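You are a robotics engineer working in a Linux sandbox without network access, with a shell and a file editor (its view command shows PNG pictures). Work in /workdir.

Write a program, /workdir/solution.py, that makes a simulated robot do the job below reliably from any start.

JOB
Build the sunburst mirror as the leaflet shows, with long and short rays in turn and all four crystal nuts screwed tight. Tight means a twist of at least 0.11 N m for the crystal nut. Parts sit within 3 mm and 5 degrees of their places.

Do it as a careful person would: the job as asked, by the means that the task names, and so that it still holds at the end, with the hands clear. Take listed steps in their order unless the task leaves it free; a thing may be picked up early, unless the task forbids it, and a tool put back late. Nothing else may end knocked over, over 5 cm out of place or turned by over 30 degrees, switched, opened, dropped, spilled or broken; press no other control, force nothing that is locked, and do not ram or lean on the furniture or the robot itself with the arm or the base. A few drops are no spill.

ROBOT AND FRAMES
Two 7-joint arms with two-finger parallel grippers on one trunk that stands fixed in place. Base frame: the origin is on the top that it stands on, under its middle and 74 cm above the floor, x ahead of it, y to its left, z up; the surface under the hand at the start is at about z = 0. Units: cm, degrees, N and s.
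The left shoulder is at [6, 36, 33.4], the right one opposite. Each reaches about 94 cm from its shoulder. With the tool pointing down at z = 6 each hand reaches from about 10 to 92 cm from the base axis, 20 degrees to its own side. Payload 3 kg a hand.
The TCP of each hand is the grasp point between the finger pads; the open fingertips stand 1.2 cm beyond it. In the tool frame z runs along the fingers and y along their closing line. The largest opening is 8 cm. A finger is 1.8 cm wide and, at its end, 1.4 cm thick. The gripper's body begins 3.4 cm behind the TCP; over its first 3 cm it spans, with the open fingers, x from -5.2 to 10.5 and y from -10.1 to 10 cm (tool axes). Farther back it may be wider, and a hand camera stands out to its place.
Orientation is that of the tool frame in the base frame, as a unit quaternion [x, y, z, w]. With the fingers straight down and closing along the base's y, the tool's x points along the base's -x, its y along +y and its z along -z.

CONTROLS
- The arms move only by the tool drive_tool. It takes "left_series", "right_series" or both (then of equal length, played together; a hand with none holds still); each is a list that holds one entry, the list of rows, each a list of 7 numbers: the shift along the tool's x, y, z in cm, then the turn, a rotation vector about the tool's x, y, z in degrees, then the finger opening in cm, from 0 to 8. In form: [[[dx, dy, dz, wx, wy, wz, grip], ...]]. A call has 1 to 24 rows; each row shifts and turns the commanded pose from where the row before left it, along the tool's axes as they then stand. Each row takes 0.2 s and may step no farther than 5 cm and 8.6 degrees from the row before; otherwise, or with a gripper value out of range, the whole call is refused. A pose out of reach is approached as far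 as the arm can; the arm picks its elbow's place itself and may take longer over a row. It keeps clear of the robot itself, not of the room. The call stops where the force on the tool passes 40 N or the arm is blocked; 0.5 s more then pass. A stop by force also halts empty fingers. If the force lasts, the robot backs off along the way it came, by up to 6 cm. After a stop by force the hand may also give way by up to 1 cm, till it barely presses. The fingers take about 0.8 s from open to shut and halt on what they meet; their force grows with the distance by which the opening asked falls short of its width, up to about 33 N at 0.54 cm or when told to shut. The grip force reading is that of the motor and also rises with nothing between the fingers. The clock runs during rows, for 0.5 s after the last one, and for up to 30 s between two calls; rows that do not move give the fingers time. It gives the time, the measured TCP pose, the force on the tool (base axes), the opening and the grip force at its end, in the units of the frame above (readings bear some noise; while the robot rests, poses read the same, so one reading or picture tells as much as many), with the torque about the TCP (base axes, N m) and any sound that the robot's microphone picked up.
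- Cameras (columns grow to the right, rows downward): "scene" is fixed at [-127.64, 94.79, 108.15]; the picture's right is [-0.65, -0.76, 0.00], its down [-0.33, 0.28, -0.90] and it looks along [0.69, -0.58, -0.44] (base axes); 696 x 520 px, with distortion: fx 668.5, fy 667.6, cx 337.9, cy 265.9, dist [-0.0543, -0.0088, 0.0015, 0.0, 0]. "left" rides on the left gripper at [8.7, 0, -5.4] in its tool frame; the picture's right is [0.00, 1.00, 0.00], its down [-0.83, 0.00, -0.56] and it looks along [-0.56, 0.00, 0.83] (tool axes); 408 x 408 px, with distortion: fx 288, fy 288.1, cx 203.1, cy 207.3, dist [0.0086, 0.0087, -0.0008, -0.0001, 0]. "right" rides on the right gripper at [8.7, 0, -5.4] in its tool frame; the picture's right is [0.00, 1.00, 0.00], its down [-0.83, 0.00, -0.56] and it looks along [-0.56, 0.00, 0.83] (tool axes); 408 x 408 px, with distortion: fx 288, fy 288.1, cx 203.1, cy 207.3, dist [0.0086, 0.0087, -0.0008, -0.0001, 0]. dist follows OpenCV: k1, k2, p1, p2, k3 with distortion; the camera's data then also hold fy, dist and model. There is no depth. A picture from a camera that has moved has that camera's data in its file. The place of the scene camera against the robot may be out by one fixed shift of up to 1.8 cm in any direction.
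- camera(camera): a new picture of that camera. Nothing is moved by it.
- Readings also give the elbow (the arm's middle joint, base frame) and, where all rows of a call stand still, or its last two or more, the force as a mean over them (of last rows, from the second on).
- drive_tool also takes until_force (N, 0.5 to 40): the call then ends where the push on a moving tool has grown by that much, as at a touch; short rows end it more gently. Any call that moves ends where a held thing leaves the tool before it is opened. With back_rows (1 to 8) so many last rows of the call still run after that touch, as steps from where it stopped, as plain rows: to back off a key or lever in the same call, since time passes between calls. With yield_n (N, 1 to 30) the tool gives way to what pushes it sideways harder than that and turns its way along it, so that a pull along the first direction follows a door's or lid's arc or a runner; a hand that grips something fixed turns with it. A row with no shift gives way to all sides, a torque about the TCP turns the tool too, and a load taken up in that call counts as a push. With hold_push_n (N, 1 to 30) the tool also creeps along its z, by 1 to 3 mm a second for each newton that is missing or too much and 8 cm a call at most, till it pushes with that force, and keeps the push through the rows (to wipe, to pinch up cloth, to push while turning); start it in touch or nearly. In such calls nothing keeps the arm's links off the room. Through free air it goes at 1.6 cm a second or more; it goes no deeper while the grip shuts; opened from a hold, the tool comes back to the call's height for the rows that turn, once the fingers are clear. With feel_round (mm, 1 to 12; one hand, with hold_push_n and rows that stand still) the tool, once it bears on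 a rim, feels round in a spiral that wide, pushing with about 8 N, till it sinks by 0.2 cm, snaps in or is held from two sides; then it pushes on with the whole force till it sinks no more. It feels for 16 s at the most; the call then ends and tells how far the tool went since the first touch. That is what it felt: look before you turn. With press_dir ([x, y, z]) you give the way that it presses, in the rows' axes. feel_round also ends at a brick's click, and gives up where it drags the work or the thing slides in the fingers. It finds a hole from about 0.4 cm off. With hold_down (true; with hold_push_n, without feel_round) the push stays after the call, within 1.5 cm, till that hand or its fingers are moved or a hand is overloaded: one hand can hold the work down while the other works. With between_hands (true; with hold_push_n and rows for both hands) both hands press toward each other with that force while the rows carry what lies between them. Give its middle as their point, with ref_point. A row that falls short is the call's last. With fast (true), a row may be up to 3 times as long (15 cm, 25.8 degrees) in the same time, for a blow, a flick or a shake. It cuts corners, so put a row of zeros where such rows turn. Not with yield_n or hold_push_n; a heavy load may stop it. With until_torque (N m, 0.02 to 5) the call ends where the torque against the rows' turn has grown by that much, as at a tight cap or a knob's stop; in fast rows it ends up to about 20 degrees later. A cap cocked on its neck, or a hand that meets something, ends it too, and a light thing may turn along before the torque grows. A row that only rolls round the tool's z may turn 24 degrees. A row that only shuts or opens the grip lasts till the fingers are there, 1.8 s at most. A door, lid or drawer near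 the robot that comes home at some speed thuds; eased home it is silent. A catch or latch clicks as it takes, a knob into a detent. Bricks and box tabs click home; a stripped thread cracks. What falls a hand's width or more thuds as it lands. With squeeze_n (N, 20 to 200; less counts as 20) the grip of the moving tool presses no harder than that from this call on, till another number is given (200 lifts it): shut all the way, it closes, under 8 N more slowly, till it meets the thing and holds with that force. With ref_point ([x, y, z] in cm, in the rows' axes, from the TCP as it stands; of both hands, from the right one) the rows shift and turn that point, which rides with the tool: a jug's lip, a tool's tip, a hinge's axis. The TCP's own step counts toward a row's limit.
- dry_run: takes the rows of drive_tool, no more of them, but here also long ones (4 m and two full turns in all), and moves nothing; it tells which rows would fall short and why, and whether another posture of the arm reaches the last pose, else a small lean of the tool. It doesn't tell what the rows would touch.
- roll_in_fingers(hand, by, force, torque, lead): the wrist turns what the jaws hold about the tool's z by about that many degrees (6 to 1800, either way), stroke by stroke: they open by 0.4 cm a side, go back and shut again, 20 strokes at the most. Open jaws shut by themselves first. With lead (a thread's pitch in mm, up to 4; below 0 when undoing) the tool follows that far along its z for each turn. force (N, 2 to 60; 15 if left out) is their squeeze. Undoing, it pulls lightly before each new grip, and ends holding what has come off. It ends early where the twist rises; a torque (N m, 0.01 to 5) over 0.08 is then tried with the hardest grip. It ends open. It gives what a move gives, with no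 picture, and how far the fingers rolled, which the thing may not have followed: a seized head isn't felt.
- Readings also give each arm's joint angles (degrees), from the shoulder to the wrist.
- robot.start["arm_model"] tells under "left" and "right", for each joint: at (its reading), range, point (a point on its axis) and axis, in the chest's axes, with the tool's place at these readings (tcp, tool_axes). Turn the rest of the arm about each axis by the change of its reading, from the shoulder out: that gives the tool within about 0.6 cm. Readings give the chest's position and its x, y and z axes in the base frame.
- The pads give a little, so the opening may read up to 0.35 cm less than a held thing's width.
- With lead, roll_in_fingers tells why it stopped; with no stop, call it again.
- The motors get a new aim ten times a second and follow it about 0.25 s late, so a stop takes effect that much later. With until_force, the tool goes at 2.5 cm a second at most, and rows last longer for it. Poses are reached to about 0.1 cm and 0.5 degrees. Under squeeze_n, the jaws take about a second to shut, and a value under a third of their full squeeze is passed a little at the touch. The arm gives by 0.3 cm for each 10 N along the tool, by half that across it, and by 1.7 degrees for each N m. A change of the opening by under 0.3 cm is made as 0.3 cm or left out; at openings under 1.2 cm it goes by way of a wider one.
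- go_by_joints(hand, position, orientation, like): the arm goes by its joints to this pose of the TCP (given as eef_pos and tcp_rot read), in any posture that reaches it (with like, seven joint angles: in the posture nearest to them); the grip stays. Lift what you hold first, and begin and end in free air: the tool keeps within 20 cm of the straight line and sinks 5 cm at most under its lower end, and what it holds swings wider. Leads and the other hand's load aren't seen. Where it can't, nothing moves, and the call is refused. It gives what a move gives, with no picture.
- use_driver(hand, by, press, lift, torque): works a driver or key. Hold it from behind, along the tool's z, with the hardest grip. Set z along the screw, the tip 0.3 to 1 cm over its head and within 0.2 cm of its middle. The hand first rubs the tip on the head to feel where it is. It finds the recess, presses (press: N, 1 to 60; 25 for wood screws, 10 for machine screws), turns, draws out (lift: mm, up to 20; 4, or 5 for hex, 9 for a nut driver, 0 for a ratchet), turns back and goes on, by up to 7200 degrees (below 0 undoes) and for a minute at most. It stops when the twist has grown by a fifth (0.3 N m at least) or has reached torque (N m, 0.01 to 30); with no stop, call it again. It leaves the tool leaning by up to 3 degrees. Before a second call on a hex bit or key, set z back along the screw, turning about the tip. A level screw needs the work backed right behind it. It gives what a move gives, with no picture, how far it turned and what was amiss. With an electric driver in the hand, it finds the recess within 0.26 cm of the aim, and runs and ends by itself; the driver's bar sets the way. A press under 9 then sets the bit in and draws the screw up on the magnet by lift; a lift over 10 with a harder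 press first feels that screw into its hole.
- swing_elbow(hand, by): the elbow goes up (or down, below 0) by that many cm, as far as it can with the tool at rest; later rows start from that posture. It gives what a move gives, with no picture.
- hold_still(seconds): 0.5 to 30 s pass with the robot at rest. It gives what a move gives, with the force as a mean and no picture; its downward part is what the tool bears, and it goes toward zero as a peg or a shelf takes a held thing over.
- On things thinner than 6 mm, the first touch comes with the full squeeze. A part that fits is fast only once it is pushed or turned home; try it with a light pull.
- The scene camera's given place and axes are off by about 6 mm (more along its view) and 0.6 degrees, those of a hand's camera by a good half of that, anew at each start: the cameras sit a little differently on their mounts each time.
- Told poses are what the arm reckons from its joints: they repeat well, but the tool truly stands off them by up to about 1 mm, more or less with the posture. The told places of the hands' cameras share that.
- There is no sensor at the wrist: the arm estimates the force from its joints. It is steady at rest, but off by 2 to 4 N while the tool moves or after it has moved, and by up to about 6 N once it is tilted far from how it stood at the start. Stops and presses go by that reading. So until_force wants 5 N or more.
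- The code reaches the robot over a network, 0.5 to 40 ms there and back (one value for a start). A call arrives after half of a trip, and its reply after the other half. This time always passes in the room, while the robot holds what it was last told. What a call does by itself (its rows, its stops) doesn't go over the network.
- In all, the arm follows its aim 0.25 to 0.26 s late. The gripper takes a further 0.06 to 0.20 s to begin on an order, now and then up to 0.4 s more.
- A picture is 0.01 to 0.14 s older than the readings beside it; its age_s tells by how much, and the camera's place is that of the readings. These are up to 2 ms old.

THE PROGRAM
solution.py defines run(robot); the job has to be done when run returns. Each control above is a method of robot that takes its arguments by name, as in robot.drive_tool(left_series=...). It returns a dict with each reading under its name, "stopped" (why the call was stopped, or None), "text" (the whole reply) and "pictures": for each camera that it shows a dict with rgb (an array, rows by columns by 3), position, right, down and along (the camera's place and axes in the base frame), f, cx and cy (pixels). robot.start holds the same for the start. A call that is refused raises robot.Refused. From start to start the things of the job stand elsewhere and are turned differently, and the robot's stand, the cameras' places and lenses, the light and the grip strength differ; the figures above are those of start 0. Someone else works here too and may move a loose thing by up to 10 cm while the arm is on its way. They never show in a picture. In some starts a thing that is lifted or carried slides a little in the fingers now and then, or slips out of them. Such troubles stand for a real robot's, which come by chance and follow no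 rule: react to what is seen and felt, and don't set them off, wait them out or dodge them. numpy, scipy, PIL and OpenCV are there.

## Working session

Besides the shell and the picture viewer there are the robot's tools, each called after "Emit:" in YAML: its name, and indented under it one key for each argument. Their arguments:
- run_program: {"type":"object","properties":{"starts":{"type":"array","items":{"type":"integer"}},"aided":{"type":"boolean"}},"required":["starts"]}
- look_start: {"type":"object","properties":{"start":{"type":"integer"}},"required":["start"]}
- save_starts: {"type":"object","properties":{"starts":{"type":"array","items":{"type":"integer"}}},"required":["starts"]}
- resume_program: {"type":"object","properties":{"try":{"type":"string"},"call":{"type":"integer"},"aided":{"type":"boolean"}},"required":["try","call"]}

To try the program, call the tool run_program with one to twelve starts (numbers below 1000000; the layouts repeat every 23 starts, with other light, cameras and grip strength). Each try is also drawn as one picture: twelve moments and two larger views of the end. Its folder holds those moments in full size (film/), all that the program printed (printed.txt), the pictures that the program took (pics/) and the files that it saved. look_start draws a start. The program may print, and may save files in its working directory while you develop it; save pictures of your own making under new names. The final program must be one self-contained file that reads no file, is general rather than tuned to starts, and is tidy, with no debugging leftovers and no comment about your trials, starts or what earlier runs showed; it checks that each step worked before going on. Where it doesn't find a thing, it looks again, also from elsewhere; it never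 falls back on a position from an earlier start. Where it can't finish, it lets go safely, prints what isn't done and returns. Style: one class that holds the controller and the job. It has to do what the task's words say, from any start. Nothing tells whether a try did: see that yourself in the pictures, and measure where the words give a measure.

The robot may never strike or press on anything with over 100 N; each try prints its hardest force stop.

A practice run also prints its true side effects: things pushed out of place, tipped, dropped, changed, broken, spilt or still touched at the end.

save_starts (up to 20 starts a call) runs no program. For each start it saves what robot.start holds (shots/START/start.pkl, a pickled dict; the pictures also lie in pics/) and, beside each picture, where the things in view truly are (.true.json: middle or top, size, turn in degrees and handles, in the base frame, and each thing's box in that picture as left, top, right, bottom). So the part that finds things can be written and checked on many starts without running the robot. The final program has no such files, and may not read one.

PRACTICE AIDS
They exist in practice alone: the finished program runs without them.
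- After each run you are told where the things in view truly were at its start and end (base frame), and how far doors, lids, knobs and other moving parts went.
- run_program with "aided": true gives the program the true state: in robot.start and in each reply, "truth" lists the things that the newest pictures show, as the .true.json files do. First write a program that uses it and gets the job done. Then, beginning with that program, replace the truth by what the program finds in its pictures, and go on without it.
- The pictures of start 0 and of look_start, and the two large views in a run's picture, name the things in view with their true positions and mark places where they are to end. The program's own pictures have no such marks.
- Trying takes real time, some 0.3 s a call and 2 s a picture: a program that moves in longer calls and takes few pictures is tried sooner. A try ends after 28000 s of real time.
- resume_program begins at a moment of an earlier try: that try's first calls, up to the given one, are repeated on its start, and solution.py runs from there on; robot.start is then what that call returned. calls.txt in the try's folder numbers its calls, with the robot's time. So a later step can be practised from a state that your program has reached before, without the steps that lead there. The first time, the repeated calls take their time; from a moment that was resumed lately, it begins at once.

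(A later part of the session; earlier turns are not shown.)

```bash
cd /workdir && sed -n 1,400p src/f_job.py
```

```text
# ------------------------------------------------------------------- the job

APPROACH_OPENING = {"long ray": 2.4, "short ray": 2.4, "mirror": 1.4, "bezel": 1.5, "nut": 3.4, "disc": 2.0}
HELD_WIDTH = {"long ray": 1.32, "short ray": 1.32, "mirror": 0.35, "bezel": 0.4, "nut": 2.05, "disc": 0.45}
SURVEY = [(36, bearing, 31, 0, 27) for bearing in (-80, -48, -16, 16, 48, 78)] + [
    (52, bearing, 34, 0, 15) for bearing in (70, 42, 14, -14, -42, -68)]
WORK_ROOM, WORK_RADIUS = 18.5, (41.5, 58.0)
HOVER, CARRY = 6.0, 2.2
NO_GRASP = 200.0    # the cost of a part that can't be gripped
TWIST = 0.16    # N m; the nuts count as tight from 0.11


def grasps(kind):
    """Ways to hold a part, as (cost, the hand's pose in the part's frame)."""
    leans = [(pitch, 0) for pitch in (0, 12, 22, 32, -12)]
    if kind in GEM_AT:
        spots = [pose(x=3.05, z=1.5)]
        leans += [(pitch, roll) for pitch in (0, 12, 22, 32) for roll in (-7, 7, -13, 13)]
    elif kind == "nut":
        spots = [pose(z=2.9, yaw=22.5 + angle) for angle in range(0, 360, 45)]
    else:
        radius, z, angles = {"mirror": ((RIM_INNER + RIM_OUTER) / 2, 1.85, range(0, 360, 30)),
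                             "bezel": ((WALL_INNER + WALL_OUTER) / 2, 2.0, np.add(STUD_ANGLES, 45))}[kind]
        spots = [pose(yaw=angle) @ pose(radius, 0, z, side) for angle in angles for side in (90, -90)]
    options = []
    for spot, (pitch, roll) in itertools.product(spots, leans):
        lean = pose(pitch=pitch, roll=roll)
        sag = -1.2 - carry(lean, hand_points(APPROACH_OPENING[kind])[:18])[:, 2].min()
        options.append((abs(pitch) + 2.5 * abs(roll), raised(spot, sag) @ lean))
    return options


def seats(kind):
    """Where parts of a kind belong, as poses in the disc's frame."""
    if kind in GEM_AT:
        first = 0 if kind == "long ray" else 30
        return [pose(yaw=angle) @ pose(PIN_CIRCLE, 0, PLATE_TOP) for angle in range(first, 360, 60)]
    if kind == "mirror":
        return [pose(z=HUB_TOP, yaw=angle) for angle in range(0, 360, 15)]
    if kind == "bezel":
        return [pose(z=HUB_TOP + FLANGE_TOP, yaw=angle) for angle in range(0, 360, 90)]
    return [raised(stud_at(angle), HUB_TOP + FLANGE_TOP + BEZEL_FLOOR) for angle in STUD_ANGLES]


class SunburstBuilder:
    """Drives the robot through the job and keeps track of where the parts are."""

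    def __init__(self, robot):
        self.robot = robot
        self.reading = robot.start
        self.arms = {side: arm_model(robot.start, side) for side in ("left", "right")}
        self.side = "right"         # the working arm
        self.opening = 8.0          # what its fingers were last told
        self.mount = np.eye(4)      # its camera's true pose against the told one
        self.tone = None            # the table's colour in that camera
        self.ground = None          # heights of all that is no part of the kit
        self.disc = None
        self.spot = None            # where the disc is to stand for the work
        self.loose = []             # parts on the table
        self.fitted = []            # parts on the disc; .seat is their pose in its frame
        self.held = None            # the part in the hand; .grip is its pose in the hand's frame
        self.missed = []            # poses that the arm set out for in vain

    # -------------------------------------------------------------- moving

    @property
    def arm(self):
        return self.arms[self.side]

    @property
    def hand(self):
        tool = pose(*self.reading[self.side + "_eef_pos"])
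        tool[:3, :3] = Rotation.from_quat(self.reading[self.side + "_tcp_rot"]).as_matrix()
        return tool @ HAND_TO_TOOL

    @property
    def width(self):
        return self.reading[self.side + "_width"]

    def call(self, control, **arguments):
        self.reading = getattr(self.robot, control)(**arguments)

    def drive(self, path, stride=4.5, rests=1, **options):
        """Run along a path of close poses. False if the move was stopped or fell far short."""
        stops = [self.hand]
        for place, ahead in zip(path, path[1:] + [None]):
            if ahead is None or not is_near(stops[-1], ahead, stride, 8.4):
                stops.append(place)
        stops += stops[-1:] * rests
        for first in range(0, len(stops) - 1, 24):
            self.call("drive_tool", **self.series(stops[first:first + 25]), **options)
            if self.reading["stopped"] or not is_near(self.hand, stops[first:first + 25][-1], 2.5, 8):
                return False
        return True

    def series(self, stops):
        """The rows that lead the working hand from pose to pose, as an argument of the controls."""
        tools = [place @ HAND_TO_TOOL for place in stops]
        return {self.side + "_series": [[[*map(float, offset(*step)), self.opening] for step in zip(tools, tools[1:])]]}

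    def move(self, goal, stride=4.5, **options):
        return self.drive(straight(self.hand, goal, min(1.0, stride / 2)), stride, **options)

    def lower(self, goal, stride=0.4):
        """Move gently to a pose. False if something was touched on the way."""
        return self.move(goal, stride, until_force=7.0)

    def set_fingers(self, opening):
        self.opening = float(opening)
        self.drive([self.hand])

    def jump(self, goal):
        """Go by the joints to a pose well above the table, with the elbow upright."""
        joints = solve_joints(self.arm, goal)
        self.call("go_by_joints", hand=self.side, position=goal[:3, 3].tolist(),
                  orientation=Rotation.from_matrix((goal @ HAND_TO_TOOL)[:3, :3]).as_quat().tolist(),
                  **({} if joints is None else {"like": joints.tolist()}))

    def assembly(self):
        for part in self.fitted:
            part.pose = self.disc.pose @ part.seat
        return [self.disc] + self.fitted

    def obstacles(self, left_out=()):
        parts = without(self.loose + self.assembly(), *left_out)
        return np.maximum(grown(self.ground, 0.5), grown(with_parts(np.zeros(MAP_SHAPE), parts), 0.25))

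    def is_free(self, path, heights, opening, cargo=()):
        """Whether the arm can take all poses of a path without its hand or cargo touching anything."""
        points = np.vstack([hand_points(opening), np.reshape(cargo, (-1, 3))])
        swept = np.array([np.vstack([carry(place, points), wrist_points(self.arm, place)]) for place in path])
        below = heights[map_cells(swept)]
        if ((swept[..., 2] < below + 0.3) & (below > 0)).any() or swept[..., 2].min() < -0.1:
            return False
        return all(solve_joints(self.arm, place) is not None for place in path[::-2] + path[:1])

    def cargo(self):
        return carry(self.held.grip, underside(self.held.kind)) if self.held else ()

    def reaches(self, path):
        """Whether the robot's own check of its joints and its body lets the arm follow a path."""
        stops = [self.hand] + path[::-(len(path) // 20 + 1)][::-1]
        return "short" not in self.robot.dry_run(**self.series(stops))["text"]

    def ways(self, goal):
        """Paths to a pose: the lowest and shortest first, then some by way of random stops."""
        start, end = polar(self.arm, self.hand), polar(self.arm, goal)
        wrist = -self.arm.sense * self.reading[self.side + "_joint angles"][6]
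        start[3] = wrist + wrap(start[3] - wrist)
        hanging = -(self.cargo() @ self.hand[2, :3]).min() if self.held else 1.8
        bands = [(0, 99), (34, 99), (34, 44)] + [(radius, radius) for radius in (36, 44, 52, 60, 68)]
        for z, (near, far) in itertools.product((0, 4.2, 6.5, 9, 14, 22), bands):
            vias = [np.r_[np.clip(stop[0], near, far), stop[1], max(stop[2], z + hanging), stop[3:]]
                    for stop in (start, end)]
            lifts = [np.r_[stop[:2], via[2:]] for stop, via in zip((start, end), vias)] if z < 9 else vias
            yield swing(self.arm, [start, lifts[0], *vias, lifts[1], end]) or [goal]
        dice = np.random.default_rng(len(self.missed))
        for top in np.linspace(8, 32, 250):
            lifts = [stop + [0, 0, dice.uniform(0, 5), 0, 0, 0] for stop in (start, end)]
            vias = [np.r_[dice.uniform(32, 60), stop[1] + dice.normal(0, 15), hanging + dice.uniform(4.2, top),
                          stop[3] * dice.uniform() + dice.normal(0, 40), stop[4:] * dice.uniform()]
                    for stop in (start, end)]
            yield swing(self.arm, [start, lifts[0], *vias, lifts[1], end])

    def route(self, goal, *onward):
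        """A free way to a pose from which the arm can go on straight to further poses, or None."""
        heights, cargo = self.obstacles(), self.cargo()
        free = (path for path in self.ways(goal) if self.is_free(path[2:] or path, heights, self.width, cargo))
        if not self.is_free([goal], heights, self.width, cargo):
            return None
        rest = [place for step in zip((goal, *onward), onward) for place in straight(*step)]
        return next((path for path in itertools.islice(free, 3) if self.reaches(path + rest)), None)

    def follow(self, path):
        """Drive along a route. If the arm doesn't get to its end, it backs off."""
        behind, goal = [self.hand] + path, path[-1]
        if self.drive(path) and (is_near(self.hand, goal, 0.4, 2) or self.move(goal)):
            return True
        self.missed.append(goal)
        reached = np.argmin([np.linalg.norm(offset(self.hand, place) * [3, 3, 3, 1, 1, 1]) for place in behind])
        self.drive(behind[max(0, reached - 8):reached + 1][::-1])
        return False

    def approach(self, options, opening=None):
        """Go to the first goal that can be reached, and return its label; None if there is none.

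        Each option is a label, a goal in free air and the poses that the hand is to take after it.
        """
        if opening is not None:
            self.opening = float(opening)
        self.right_elbow()
        untried = (option for option in options if not any(is_near(option[1], goal, 1, 5) for goal in self.missed))
        for label, *poses in itertools.islice(untried, 10):
            path = self.route(*poses)
            if path is not None and self.follow(path):
                return label
        return None

    def rise(self):
        """Lift the hand high above the table. False if there is no way."""
        bearing = np.clip(polar(self.arm, self.hand)[1], -70, 70)
        paths = (self.route(from_polar(self.arm, radius, bearing * part, 33, 0, 20))
                 for part, radius in itertools.product((1, 0.5, 0), (38, 45)))
        return any(path is not None and self.follow(path) for path in paths)

    def right_elbow(self):
        """Undo a sideways swing of the elbow."""
        _, lean, swung, *_ = self.reading[self.side + "_joint angles"]
        joints = solve_joints(self.arm, self.hand)
        if abs(swung) > 75:
            if self.rise():
                self.jump(self.hand)
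        elif abs(swung) > 30 and abs(lean) > 15 and joints is not None and (
                abs(joints[6] - self.arm.limits[6].mean()) < np.ptp(self.arm.limits[6]) / 2 - 5):
            self.call("swing_elbow", hand=self.side, by=30.0)

    # -------------------------------------------------------------- looking

    def look(self):
        view = make_view(self.robot.camera(camera=self.side)["pictures"][self.side], self.hand, self.width)
        set_mount(view, self.mount)
        classify(view, table_tone([view]) if self.tone is None else self.tone)
        return view

    def spot_disc(self, views):
        """The views that show the bare disc whole where it was last seen, each with the disc's pose."""
        fits = [(view, fit_rough(view, "disc", place)) for view in views for place in find_round(view, "disc")
                if (presence(view, SimpleNamespace(kind="disc", pose=place)) or 0) > 0.35]
        sightings = [(view, levelled(fit.pose)) for view, fit in fits if fit.quality > 0.65]
        return [(view, place) for view, place in sightings if distance(place, sightings[-1][1]) < 1.5]

    def choose_arm(self):
        """Find the disc from above. The arm nearest to it works, and the other is parked high up."""
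        for self.side in self.arms:
            self.move(raised(self.hand, max(0, 32 - self.hand[2, 3])))
        for self.side in self.arms:
            self.jump(from_polar(self.arm, 34, 0, 45, 0, 25))
        for bearing, self.side in itertools.product((0, 45, -60), ("right", "left")):
            if bearing:
                self.jump(from_polar(self.arm, 34, self.arm.sense * bearing, 45, 0, 25))
            sightings = self.spot_disc([self.look()])
            if bearing:
                self.jump(from_polar(self.arm, 34, 0, 45, 0, 25))
            if sightings:
                worker, self.side = sorted(self.arms, key=lambda side: distance(self.arms[side].base, sightings[0][1]))
                self.jump(from_polar(self.arm, 32, 0, 62, 0, 25))
                self.side = worker
                return
        raise RuntimeError("the backing disc was not found")

    def survey(self):
        """Look over the whole table: find the loose parts and map all else. The first time, find the disc too."""
        views = []
        for radius, bearing, *rest in SURVEY:
            self.jump(from_polar(self.arm, radius, self.arm.sense * bearing, *rest))
            self.call("hold_still", seconds=0.5)
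            views.append(self.look())
        self.tone = table_tone(views)
        for view in views:
            classify(view, self.tone)
        if self.disc is None:
            sightings = self.spot_disc(views)
            if not sightings:
                raise RuntimeError("the backing disc was not found")
            seen_in = [view for view, _ in sightings]
            fit = calibrate(seen_in, sightings[0][1], self.mount)
            self.mount = fit.mount
            for view in views:
                set_mount(view, self.mount)
            self.disc = SimpleNamespace(kind="disc", pose=orient_bare_disc(seen_in, levelled(fit.pose)))
        self.loose = []
        self.add_missing(views)
        other = next(arm for arm in self.arms.values() if arm is not self.arm)
        self.ground = with_robot(carve_heights(views, self.loose + self.assembly()), self.arm.base, other.base)
        self.jump(from_polar(self.arm, 36, polar(self.arm, self.hand)[1], 31, 0, 27))

    def missing(self, kind):
        return KIT[kind] - sum(part.kind == kind for part in self.loose + self.fitted + [self.held] if part)

    def add_missing(self, views):
        for kind in KIT:
            if self.missing(kind):
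                found = find_parts(views, kind, self.loose + self.assembly())
                self.loose += [part for part in found if part.quality + part.score > 1.5][:self.missing(kind)]

    def look_down_on(self, place, height, turn=0.0):
        """A view of a spot from above, or None if the hand can't get there."""
        radius, bearing = polar(self.arm, place)[:2]
        heights = self.obstacles()
        goals = (from_polar(self.arm, radius + beyond, bearing, height, turn, pitch)
                 for beyond, pitch in itertools.product((5, -1, 11, -7, 17), (25, 10, 35)))
        options = ((True, goal) for goal in goals if self.is_free([goal], heights, self.width, self.cargo()))
        return self.look() if self.approach(options) else None

    def search(self, place):
        """Look around a spot for parts that are not where they were thought to be."""
        for height, turn in ((20, 0), (26, 40), (26, -40)):
            view = self.look_down_on(place, height, turn)
            if view is not None:
                self.track_disc(view)
                self.forget_absent(view)
                self.add_missing([view])
                if not any(map(self.missing, KIT)):
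                    return

    def forget_absent(self, view):
        everything = self.loose + self.assembly()
        scores = [presence(view, part, without(everything, part)) for part in self.loose]
        self.loose = [part for part, score in zip(self.loose, scores) if score is None or score > 0.35]

    def track(self, view, part):
        """Measure a loose part that should be close to its known pose. False if it isn't there."""
        if part.kind in TURN_PERIOD or part.kind == "mirror":
            starts = find_round(view, part.kind)
        else:
            starts = find_rays(view, part.kind)
        starts = [pose(*start[:3, 3], yaw_of(start if part.kind in GEM_AT else part.pose))
                  for start in starts if distance(start, part.pose) < 1.5]
        fit = max((fit_rough(view, part.kind, start) for start in starts + [part.pose]), key=lambda fit: fit.quality)
        if fit.quality < 0.65:
            return False
        period = TURN_PERIOD.get(part.kind, 360)
        part.pose = pose(*fit.pose[:2, 3], 0, yaw_of(part.pose) + wrap(yaw_of(fit.pose) - yaw_of(part.pose), period))
        return True

    def in_front(self, *kinds):
        """Bodies of the held part and of the fitted ones of some kinds."""
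        if self.held:
            self.held.pose = self.hand @ self.held.grip
        return placed_solids([part for part in self.assembly() if part.kind in kinds] + [self.held] * bool(self.held))

    def track_disc(self, view):
        """Measure the disc where it should be. False if it isn't there or can't be seen."""
        studs = placed_solids([self.disc])[2:]
        riders = [("stud", [stud_at(angle) for angle in STUD_ANGLES], self.in_front("mirror", "nut"))]
        if any(part and part.kind == "mirror" for part in self.fitted + [self.held]):
            riders += [(kind, [part.seat for part in self.fitted if part.kind == kind],
                        self.in_front("mirror", "bezel", "nut") + studs) for kind in GEM_AT]
        fit = fit_edges([view], "disc", levelled(self.disc.pose), (0.3, 0.3, 0.06, 0.1, 0.1, 1.0), (7, 4, 3, 2, 2),
                        self.in_front(*KIT) + studs, riders)
        if fit.quality < 0.6 or fit.count < 40:
            return False
        self.disc.pose = fit.pose
        return True

    def find_disc(self):
        """Look for the disc around its last known place."""
        known = self.disc.pose
        for height, turn in ((22, 0), (30, 30), (30, -30), (38, 0)):
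            view = self.look_down_on(known, height, turn)
            for place in find_round(view, "disc") if view else []:
                self.disc.pose = orient_disc(view, pose(*place[:2, 3], 0, yaw_of(known)), self.fitted)
                if self.track_disc(view):
                    return
                self.disc.pose = known
        raise RuntimeError("the backing disc was lost from sight")

    def calibrate_close(self):
        """Calibrate the camera on the bare disc, from all sides that the arm can reach."""
        views, bearing = [], polar(self.arm, self.disc.pose)[1]
        for yaw, z in ((0, 18), (-70, 9), (0, 6), (70, 9), (150, 7)):
            side = pose(*self.disc.pose[:2, 3], 0, bearing + self.arm.sense * yaw)
            goals = [side @ pose(ahead + z * np.tan(np.radians(pitch)), 0, z, 0, pitch) for ahead in (0, 4, 8)
                     for pitch in ((28, 35) if z > 10 else (0, 12, 24))]
            heights = self.obstacles()
            if self.approach(((True, goal) for goal in goals if self.is_free([goal], heights, 8)), 8):
                views.append(self.look())
        fit = calibrate(views, self.disc.pose, self.mount) if len(views) > 1 else None
        if fit is None or fit.quality < 0.85:
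            return False
        self.mount, self.disc.pose = fit.mount, levelled(fit.pose)
        return True

    # -------------------------------------------------------------- handling

    def free_grasps(self, part, heights):
        """Ways to hold a part that nothing hinders, the handiest first, as (cost, the hand's pose in its frame)."""
        wrist = polar(self.arm, self.hand)[3]
        options = [(cost + 0.05 * abs(polar(self.arm, part.pose @ grasp)[3] - wrist / 3), grasp)
                   for cost, grasp in grasps(part.kind)]
        for cost, grasp in sorted(options, key=lambda option: option[0]):
            path = [part.pose @ grasp @ pose(z=height) for height in np.linspace(0, HOVER, 6)]
            if self.is_free(path, heights, APPROACH_OPENING[part.kind]):
                yield cost, grasp

    def grasp_cost(self, kind, place, heights):
        return next(self.free_grasps(SimpleNamespace(kind=kind, pose=place), heights), (NO_GRASP,))[0]

    def recognise(self, part):
        """Measure the loose part below the hand. False if it has moved and has to be approached anew."""
        before, view = part.pose, self.look()
        if not self.track(view, part):
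            self.relocate(part)
            return False
        return is_near(before, part.pose, 1.5, 25)

    def relocate(self, part):
        self.loose = without(self.loose, part)
        self.search(part.pose)
```

```bash
cd /workdir && sed -n 400,800p src/f_job.py
```

```text
        self.search(part.pose)

    def pick(self, part):
        """Take a loose part and lift it. False if it isn't in the hand."""
        options = ((grasp, part.pose @ grasp @ pose(z=HOVER), part.pose @ grasp)
                   for _, grasp in self.free_grasps(part, self.obstacles([part])))
        grasp = self.approach(options, APPROACH_OPENING[part.kind])
        if grasp is None and not self.free_up(part):
            raise RuntimeError(f"a {part.kind} lies where it can't be reached")
        if grasp is None or not self.recognise(part):
            return False
        goal = part.pose @ grasp
        if not (self.move(goal @ pose(z=2.2)) and self.lower(goal)):
            self.move(goal @ pose(z=HOVER))
            return False
        grip = np.linalg.solve(self.hand, part.pose)
        self.set_fingers(0)
        if abs(self.width - HELD_WIDTH[part.kind]) > 0.33:
            self.set_fingers(APPROACH_OPENING[part.kind])
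            self.move(goal @ pose(z=HOVER))
            return False
        self.loose = without(self.loose, part)
        self.held, part.grip = part, np.linalg.inv(grasp)
        part.grip[[0, 2], 3] = grip[[0, 2], 3]
        if part.kind in GEM_AT:
            part.grip = pose(*part.grip[:3, 3] * [1, 0, 1], pitch=-polar(self.arm, goal)[4])
        part.width = self.width
        self.move(goal @ pose(z=CARRY / goal[2, 2]), 1.2)
        return self.still_held()

    def still_held(self):
        """Whether the part is still between the fingers. If not, it is looked for."""
        if abs(self.width - self.held.width) < 0.6 * self.held.width:
            return True
        self.held, place = None, self.hand @ self.held.grip
        self.opening = 8.0
        self.move(self.hand @ pose(z=3))
        self.search(place)
        return False

    def keep_out(self):
        """The cells of the map that the disc needs: its way to the work spot and the room around that."""
        points, start = map_points()[..., :2], self.disc.pose[:2, 3]
        way = self.spot[:2, 3] - start
        along = np.clip((points - start) @ way / max(way @ way, 1e-6), 0, 1)
        reach = WORK_ROOM if self.fitted else PLATE_RADIUS + 2.5
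        return ((np.linalg.norm(points - start - along[..., None] * way, axis=-1) < reach)
                | (np.linalg.norm(points - self.spot[:2, 3], axis=-1) < WORK_ROOM))

    def parking_places(self, shun):
        """Free poses on the table for the held part from which it is easy to take again, the nearest first."""
        part, heights, here = self.held, self.obstacles(), self.hand
        room, roomy = room_around((heights > 0) | self.keep_out() | shun), grown(heights, 0.75)
        beneath = levelled(np.linalg.inv(levelled(np.linalg.inv(part.grip))))
        options = []
        for radius, bearing, turn in itertools.product(range(34, 70, 2), range(-100, 101, 2), range(-50, 51, 25)):
            hand = from_polar(self.arm, radius, bearing, 0, turn)
            options.append((distance(hand, here) + 0.5 * distance(hand, self.spot) + 0.05 * abs(turn), hand))
        offered = []
        for _, hand in sorted(options, key=lambda option: option[0]):
            place = hand @ beneath
            goal = place @ np.linalg.inv(part.grip)
            if (room[map_cells(carry(place, underside(part.kind)))].min() > 2.0
                    and all(distance(place, other) > 4 for other in offered)
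                    and self.is_free([goal, raised(goal, HOVER)], roomy, APPROACH_OPENING[part.kind])
                    and self.grasp_cost(part.kind, place, roomy) < 10):
                offered.append(place)
                yield place

    def park(self, shun=False):
        """Put the held part down on a free spot of the table."""
        part = self.held
        place = self.approach((place, *(raised(place, height) @ np.linalg.inv(part.grip) for height in (CARRY, 0, 9)))
                              for place in self.parking_places(shun))
        if not self.still_held():
            return
        if place is None:
            raise RuntimeError(f"there is no room to put down a {part.kind}")
        self.measure_held(self.look())
        self.move(raised(place, 1.0) @ np.linalg.inv(part.grip))
        self.lower(raised(place, -0.03) @ np.linalg.inv(part.grip), 0.25)
        if self.still_held():
            part.pose = place
            self.loose.append(part)
            self.release()

    def release(self):
        self.set_fingers(APPROACH_OPENING[self.held.kind])
        self.held = None
        self.move(raised(self.hand, HOVER - 1), 2.5)

    def measure_held(self, view):
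        """Measure how the part sits in the fingers. False if it can't be made out."""
        part = self.held
        fit = fit_edges([view], part.kind, view.hand @ part.grip, (0.3, 0.3, 0.06, 1, 1, 2), (10, 6, 4, 2.5, 2))
        if fit.quality < 0.6:
            return False
        part.grip = np.linalg.solve(view.hand, fit.pose)
        return True

    def free_up(self, part, *waiting):
        """For a part that can't be gripped, move a neighbour away or draw the part out. False if neither helps."""
        neighbours = [other for other in without(self.loose, part) if runs_into(footprint(part), other, 3)]
        if self.grasp_cost(part.kind, part.pose, self.obstacles([part] + neighbours)) < NO_GRASP <= self.effort(part):
            if self.clear_away(neighbours, footprint(part), part, *waiting):
                return True
        plans = itertools.islice(self.drags(part), 10 if part.kind in GEM_AT else 0)
        for touch, shift, swept, blockers in sorted(plans, key=lambda plan: len(plan[3])):
            if self.clear_away(blockers, swept, part, *waiting) if blockers else self.draw_out(part, touch, shift):
                return True
        return False

    def clear_away(self, parts, points, *waiting):
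        """Take a step toward moving parts away from some points. False if that can't be done."""
        if len(without(parts, *waiting)) < len(parts):
            return False
        part = min(parts, key=self.effort)
        if self.effort(part) >= NO_GRASP:
            return self.free_up(part, *waiting)
        zone = np.zeros(MAP_SHAPE)
        zone[map_cells(points[points[:, 2] < 4])] = 1
        if self.pick(part):
            self.park(grown(zone, 3) > 0)
        return True

    def fingertip_touches(self, ray, heights):
        """Poses of the shut hand that press a fingertip on a ray, the most upright first."""
        touches = []
        for pitch, x, turn in itertools.product((10, -10, 22, -20, 32, 42, 50), (2.3, 3.6, 0.9, -0.6),
                                                (0, -20, 20, -40, 40, -65, 65)):
            spot = ray.pose @ pose(x, 0, RAY_TOP)
            tip = pose(*spot[:3, 3], polar(self.arm, spot)[1] + turn, pitch)
            touch = tip @ pose(-0.9 * np.sign(pitch), 0, 1.2)
            if self.is_free([touch @ pose(z=height) for height in np.linspace(0, HOVER, 6)], heights, 0):
                touches.append((abs(pitch) + 8 * abs(x - 2.3) + 0.15 * abs(turn), touch))
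        return [touch for _, touch in sorted(touches, key=lambda option: option[0])]

    def drags(self, ray):
        """Ways to draw a ray to where it is easy to grip, or else away from the arm's base, the shortest first.

        Each is the touch, the shift, the points that ray and hand pass, and the loose parts in their way.
        """
        fixed, others = self.obstacles(self.loose), without(self.loose, ray)
        touches, roomy, options = self.fingertip_touches(ray, fixed)[:12], grown(fixed, 0.75), []
        for angle, length in itertools.product(range(0, 360, 15), range(4, 26, 3)):
            shift = pose(*carry(pose(yaw=angle), [length, 0, 0]))
            swept = np.vstack([footprint(ray) + shift[:3, 3] * done / length for done in np.arange(2, length + 0.1, 0.5)])
            if not fixed[map_cells(swept)].any():
                options.append((length + 20 * sum(runs_into(swept, part, 1.0) for part in others), shift, swept))
        options.sort(key=lambda option: option[0])
        for helps in (lambda place: self.grasp_cost(ray.kind, place, roomy) < 28,
                      lambda place: distance(ray.pose, self.arm.base) + 3.5 < distance(place, self.arm.base) < 26):
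            for _, shift, swept in (option for option in options[:80] if touches and helps(option[1] @ ray.pose)):
                for touch in touches:
                    path = straight(touch @ pose(z=HOVER), touch) + straight(touch, shift @ touch)
                    if self.is_free(path, fixed, 0):
                        points = np.vstack([swept] + [carry(place, hand_points(0)) for place in path])
                        yield touch, shift, points, [part for part in others if runs_into(points, part, 1.0)]
                        break

    def draw_out(self, ray, touch, shift):
        """Press a fingertip on a ray and draw it along. False if the arm can't get there."""
        if not self.approach([(True, touch @ pose(z=HOVER), touch, shift @ touch)], 0):
            return False
        touch = np.linalg.solve(ray.pose, touch)
        if self.recognise(ray):
            touch = ray.pose @ touch
            self.move(raised(touch, 0.3), 2.0)
            press = dict(hold_push_n=8.0, press_dir=(-(touch @ HAND_TO_TOOL)[2, :3]).tolist())
            self.drive([self.hand], rests=6, **press)
            self.move(shift @ self.hand, 1.0, **press)
            ray.pose = pose(*(self.hand - touch)[:2, 3]) @ ray.pose
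            self.move(self.hand @ pose(z=HOVER))
            self.relocate(ray)
        return True

    # -------------------------------------------------------------- the disc

    def in_the_way(self):
        zone = self.keep_out()
        return [part for part in self.loose if zone[map_cells(footprint(part))].any()]

    def suits(self, place, room, slack=0.0):
        return (WORK_RADIUS[0] - slack <= distance(place, self.arm.base) <= WORK_RADIUS[1] + slack
                and room[map_cells(place[:3, 3])] >= WORK_ROOM - slack)

    def choose_spot(self, room):
        """The spot with room for the whole sunburst that takes the least clearing and sliding."""
        start, best = self.disc.pose, (np.inf, None)
        least = min(room[map_cells(start[:3, 3])] - 0.5, WORK_ROOM - 2 if self.fitted else PLATE_RADIUS + 1)
        points = [footprint(part) for part in self.loose]
        for radius, bearing in itertools.product(np.arange(*WORK_RADIUS, 1.5), range(-90, 91, 2)):
            spot = levelled(from_polar(self.arm, radius + 0.5, bearing, 0))
            way = np.linspace(start[:3, 3], spot[:3, 3], 20)
            if self.suits(spot, room) and room[map_cells(way)].min() >= least:
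                gaps = [np.linalg.norm(corners[:, None] - way, axis=-1).min(0) for corners in points]
                cost = (sum(gap[-1] < WORK_ROOM or gap.min() < PLATE_RADIUS + 2.5 for gap in gaps)
                        + 0.05 * distance(start, spot) - 0.3 * min(room[map_cells(spot[:3, 3])], WORK_ROOM + 2))
                best = min(best, (cost, spot), key=lambda option: option[0])
        if best[1] is None:
            raise RuntimeError("there is no room to build the mirror")
        return best[1]

    def slide_disc(self):
        """Pull the disc by a leading stud toward the work spot, with a finger squarely behind the stud."""
        way = self.spot[:3, 3] - levelled(self.disc.pose)[:3, 3]
        heading, heights, options = way / np.linalg.norm(way), self.obstacles(self.assembly()), []
        trailed = 1 - np.exp(-np.linalg.norm(way) / 20)
        for angle, pitch, side, askew in itertools.product(STUD_ANGLES, (0, 12, 22, 32), (90, -90), range(-60, 61, 15)):
            stud = self.disc.pose @ stud_at(angle)
            lever = (stud[:3, 3] - self.disc.pose[:3, 3]) / STUD_CIRCLE
            lead = lever @ heading
            lever = (1 - trailed) * lever + trailed * heading
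            end = self.spot[:3, 3] + STUD_CIRCLE * lever / np.linalg.norm(lever)
            yaw = np.degrees(np.arctan2(way[1], way[0])) + side + askew
            grasp, goal = (pose(*point[:2], STUD_TOP + 0.15, yaw, pitch) for point in (stud[:3, 3], end))
            if lead > 0:
                options.append((abs(askew) + 0.5 * pitch - 60 * lead + 0.1 * abs(polar(self.arm, grasp)[3]),
                                angle, grasp, goal))
        chosen = self.approach((((angle, grasp, goal), grasp @ pose(z=HOVER), grasp, goal)
                                for _, angle, grasp, goal in sorted(options, key=lambda option: option[0])
                                if self.is_free(straight(goal, grasp) + [grasp @ pose(z=HOVER)], heights, 2.0)),
                               APPROACH_OPENING["disc"])
        if chosen is None:
            raise RuntimeError("the disc can't be slid to where there is room")
        if not self.track_disc(self.look()):
            return
        angle, grasp, goal = chosen
        grasp[:2, 3] = (self.disc.pose @ stud_at(angle))[:2, 3]
        if self.move(grasp @ pose(z=2)) and self.lower(grasp):
            self.set_fingers(0)
            if self.width > 0.2:
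                self.move(raised(goal, 0.1), 0.8)
                self.disc.pose = pose(*(self.hand[:3, 3] - grasp[:3, 3])) @ self.disc.pose
            self.set_fingers(APPROACH_OPENING["disc"])
        self.move(self.hand @ pose(z=HOVER))

    def place_disc(self):
        """See to it that the disc stands within reach, with room for its rays."""
        room = room_around(self.ground > 0)
        for _ in range(60):
            if self.suits(self.disc.pose, room, 1.3):
                self.spot = levelled(self.disc.pose)
            elif self.spot is None or not self.suits(self.spot, room):
                self.spot = self.choose_spot(room)
            blockers = self.in_the_way()
            if blockers:
                if self.pick(min(blockers, key=self.effort)):
                    self.park()
            elif distance(self.spot, self.disc.pose) > 0.01:
                self.slide_disc()
                self.find_disc()
            else:
                return
        raise RuntimeError("no room could be made for the mirror")

    def effort(self, part):
        """How awkward it is to fetch a loose part."""
        return self.grasp_cost(part.kind, part.pose, self.obstacles([part])) + 0.2 * distance(part.pose, self.hand)

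    # -------------------------------------------------------------- building

    def free_seats(self):
        """The free seats for the held part that the hand has room at, the handiest first."""
        part, heights = self.held, self.obstacles(self.assembly())
        wrist, options = polar(self.arm, self.hand)[3], []
        for seat in seats(part.kind):
            goal = self.above(seat, 0)
            if any(other.kind == part.kind and distance(other.seat, seat) < 1 for other in self.fitted):
                continue
            if part.kind == "mirror" and min(distance(goal, self.disc.pose @ stud_at(a)) for a in STUD_ANGLES) < 3.6:
                continue
            if self.is_free([goal, raised(goal, 4)], heights, APPROACH_OPENING[part.kind]):
                options.append((abs(polar(self.arm, goal)[3] - wrist / 2), seat))
        return [seat for _, seat in sorted(options, key=lambda option: option[0])]

    def above(self, seat, height):
        """The hand's pose that holds its part so high above a seat."""
        return raised(self.disc.pose @ seat, height) @ np.linalg.inv(self.held.grip)

    def line_up(self, seat, height, tolerance):
        """Steer the held part by sight until it stands right above its seat. False if that fails."""
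        for _ in range(4):
            view = self.look()
            if not (self.measure_held(view) and self.track_disc(view)):
                return False
            miss = offset(raised(self.disc.pose @ seat, height), self.hand @ self.held.grip)
            if np.linalg.norm(miss[:2]) < tolerance and abs(miss[2]) < 0.3 and np.linalg.norm(miss[3:]) < 1.5:
                return True
            self.move(self.above(seat, height), 1.5)
            tolerance += 0.05
        return False

    def sink(self, seat):
        """Lower the lined-up part onto its seat. False if it hangs on something."""
        part = self.held
        rest = THREAD_LENGTH if part.kind == "nut" else 0

        def gap():
            return offset(self.disc.pose @ seat, self.hand @ part.grip)[2] - rest

        self.lower(self.above(seat, rest - 0.08), 0.17)
        if part.kind == "nut":
            if gap() > 0.15:
                self.drive([self.hand], rests=4, hold_push_n=6.0, feel_round=3.0)
            return gap() < 0.17
        return gap() < 0.2 and self.is_seated(self.look(), part.kind, seat)

    def screw_on(self, seat):
        """Run the nut down its stud, a turn at a time, until it holds the twist twice in a row."""
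        station, held_before = self.above(seat, 0.3), False
        for _ in range(13):
            self.call("roll_in_fingers", hand=self.side, by=360.0, force=15.0, torque=TWIST, lead=10 * THREAD_PITCH)
            self.opening = APPROACH_OPENING["nut"]
            holds = "twist" in (self.reading["stopped"] or "")
            if holds and held_before and self.reading["fingers rolled"] < 45:
                return True
            if self.reading["stopped"] and not holds:
                return False
            held_before = holds
            self.move(pose(*station[:3, 3], yaw_of(self.hand)))
        return False

    def put_in(self):
        """Put the held part on its seat and check that it sits there."""
        part = self.held
        if part.kind == "nut" and tilt_of(part.grip) > 4:
            return self.park()
        if part.kind in GEM_AT:
            outsides, high, close = (2.5, 0), CARRY + 0.2 - PLATE_TOP, 1.45
        else:
            outsides, high = (0,), STUD_TOP + 0.7 - seats(part.kind)[0][2, 3]
            close = high - 0.25
        entries = [(seat, seat @ pose(x=outside)) for seat in self.free_seats() for outside in outsides]
        chosen = self.approach(((seat, entry), self.above(entry, high), self.above(seat, 0), self.above(seat, HOVER))
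                               for seat, entry in entries)
        if not self.still_held():
            return
        if chosen is None:
            return self.park()
        seat, entry = chosen
        if not self.line_up(entry, high, 0.4):
            self.park()
            return self.find_disc()
        for _ in range(3):
            self.move(self.above(seat, close), 1.5)
            if not self.line_up(seat, close, 0.12):
                break
            if self.sink(seat):
                part.seat, part.tight = seat, part.kind == "nut" and self.screw_on(seat)
                self.fitted.append(part)
                self.release()
                return self.check_seated(part)
        if self.still_held():
            self.move(self.above(seat, high), 1.5)
            self.move(self.above(entry, high), 1.5)
            self.park()

    def is_seated(self, view, kind, seat):
        """Whether a picture shows a part on its seat."""
        hub = carry(self.disc.pose, prism(((HUB_RADIUS, 0), (HUB_RADIUS, HUB_TOP))))
        fit = fit_edges([view], kind, self.disc.pose @ seat, (0.3, 0.3, 0.03, 0.2, 0.2, 3), (7, 4, 2.5, 2),
                        [hub] if kind in GEM_AT else ())
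        return fit.quality > 0.55 and distance(fit.pose, self.disc.pose @ seat) < 0.27

    def check_seated(self, part):
        view = self.look()
        return self.track_disc(view) and self.is_seated(view, part.kind, part.seat)

    def add(self, kind):
        """Bring one more part of a kind to its place."""
        wanted = len(self.fitted) + 1
        for _ in range(14):
            self.place_disc()
            if not any(part.kind == kind for part in self.loose) and self.rise():
                self.survey()
            stock = [part for part in self.loose if part.kind == kind]
            if not stock:
                raise RuntimeError(f"a {kind} was not found")
            if self.pick(min(stock, key=self.effort)):
                self.put_in()
            if len(self.fitted) == wanted:
                return
        raise RuntimeError(f"a {kind} would not go in")

    def build(self):
        self.choose_arm()
        self.survey()
        self.calibrate_close()
        self.place_disc()
        self.calibrate_close()
        for kind, count in KIT.items():
            for _ in range(count):
                self.add(kind)


def run(robot):
    SunburstBuilder(robot).build()
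```

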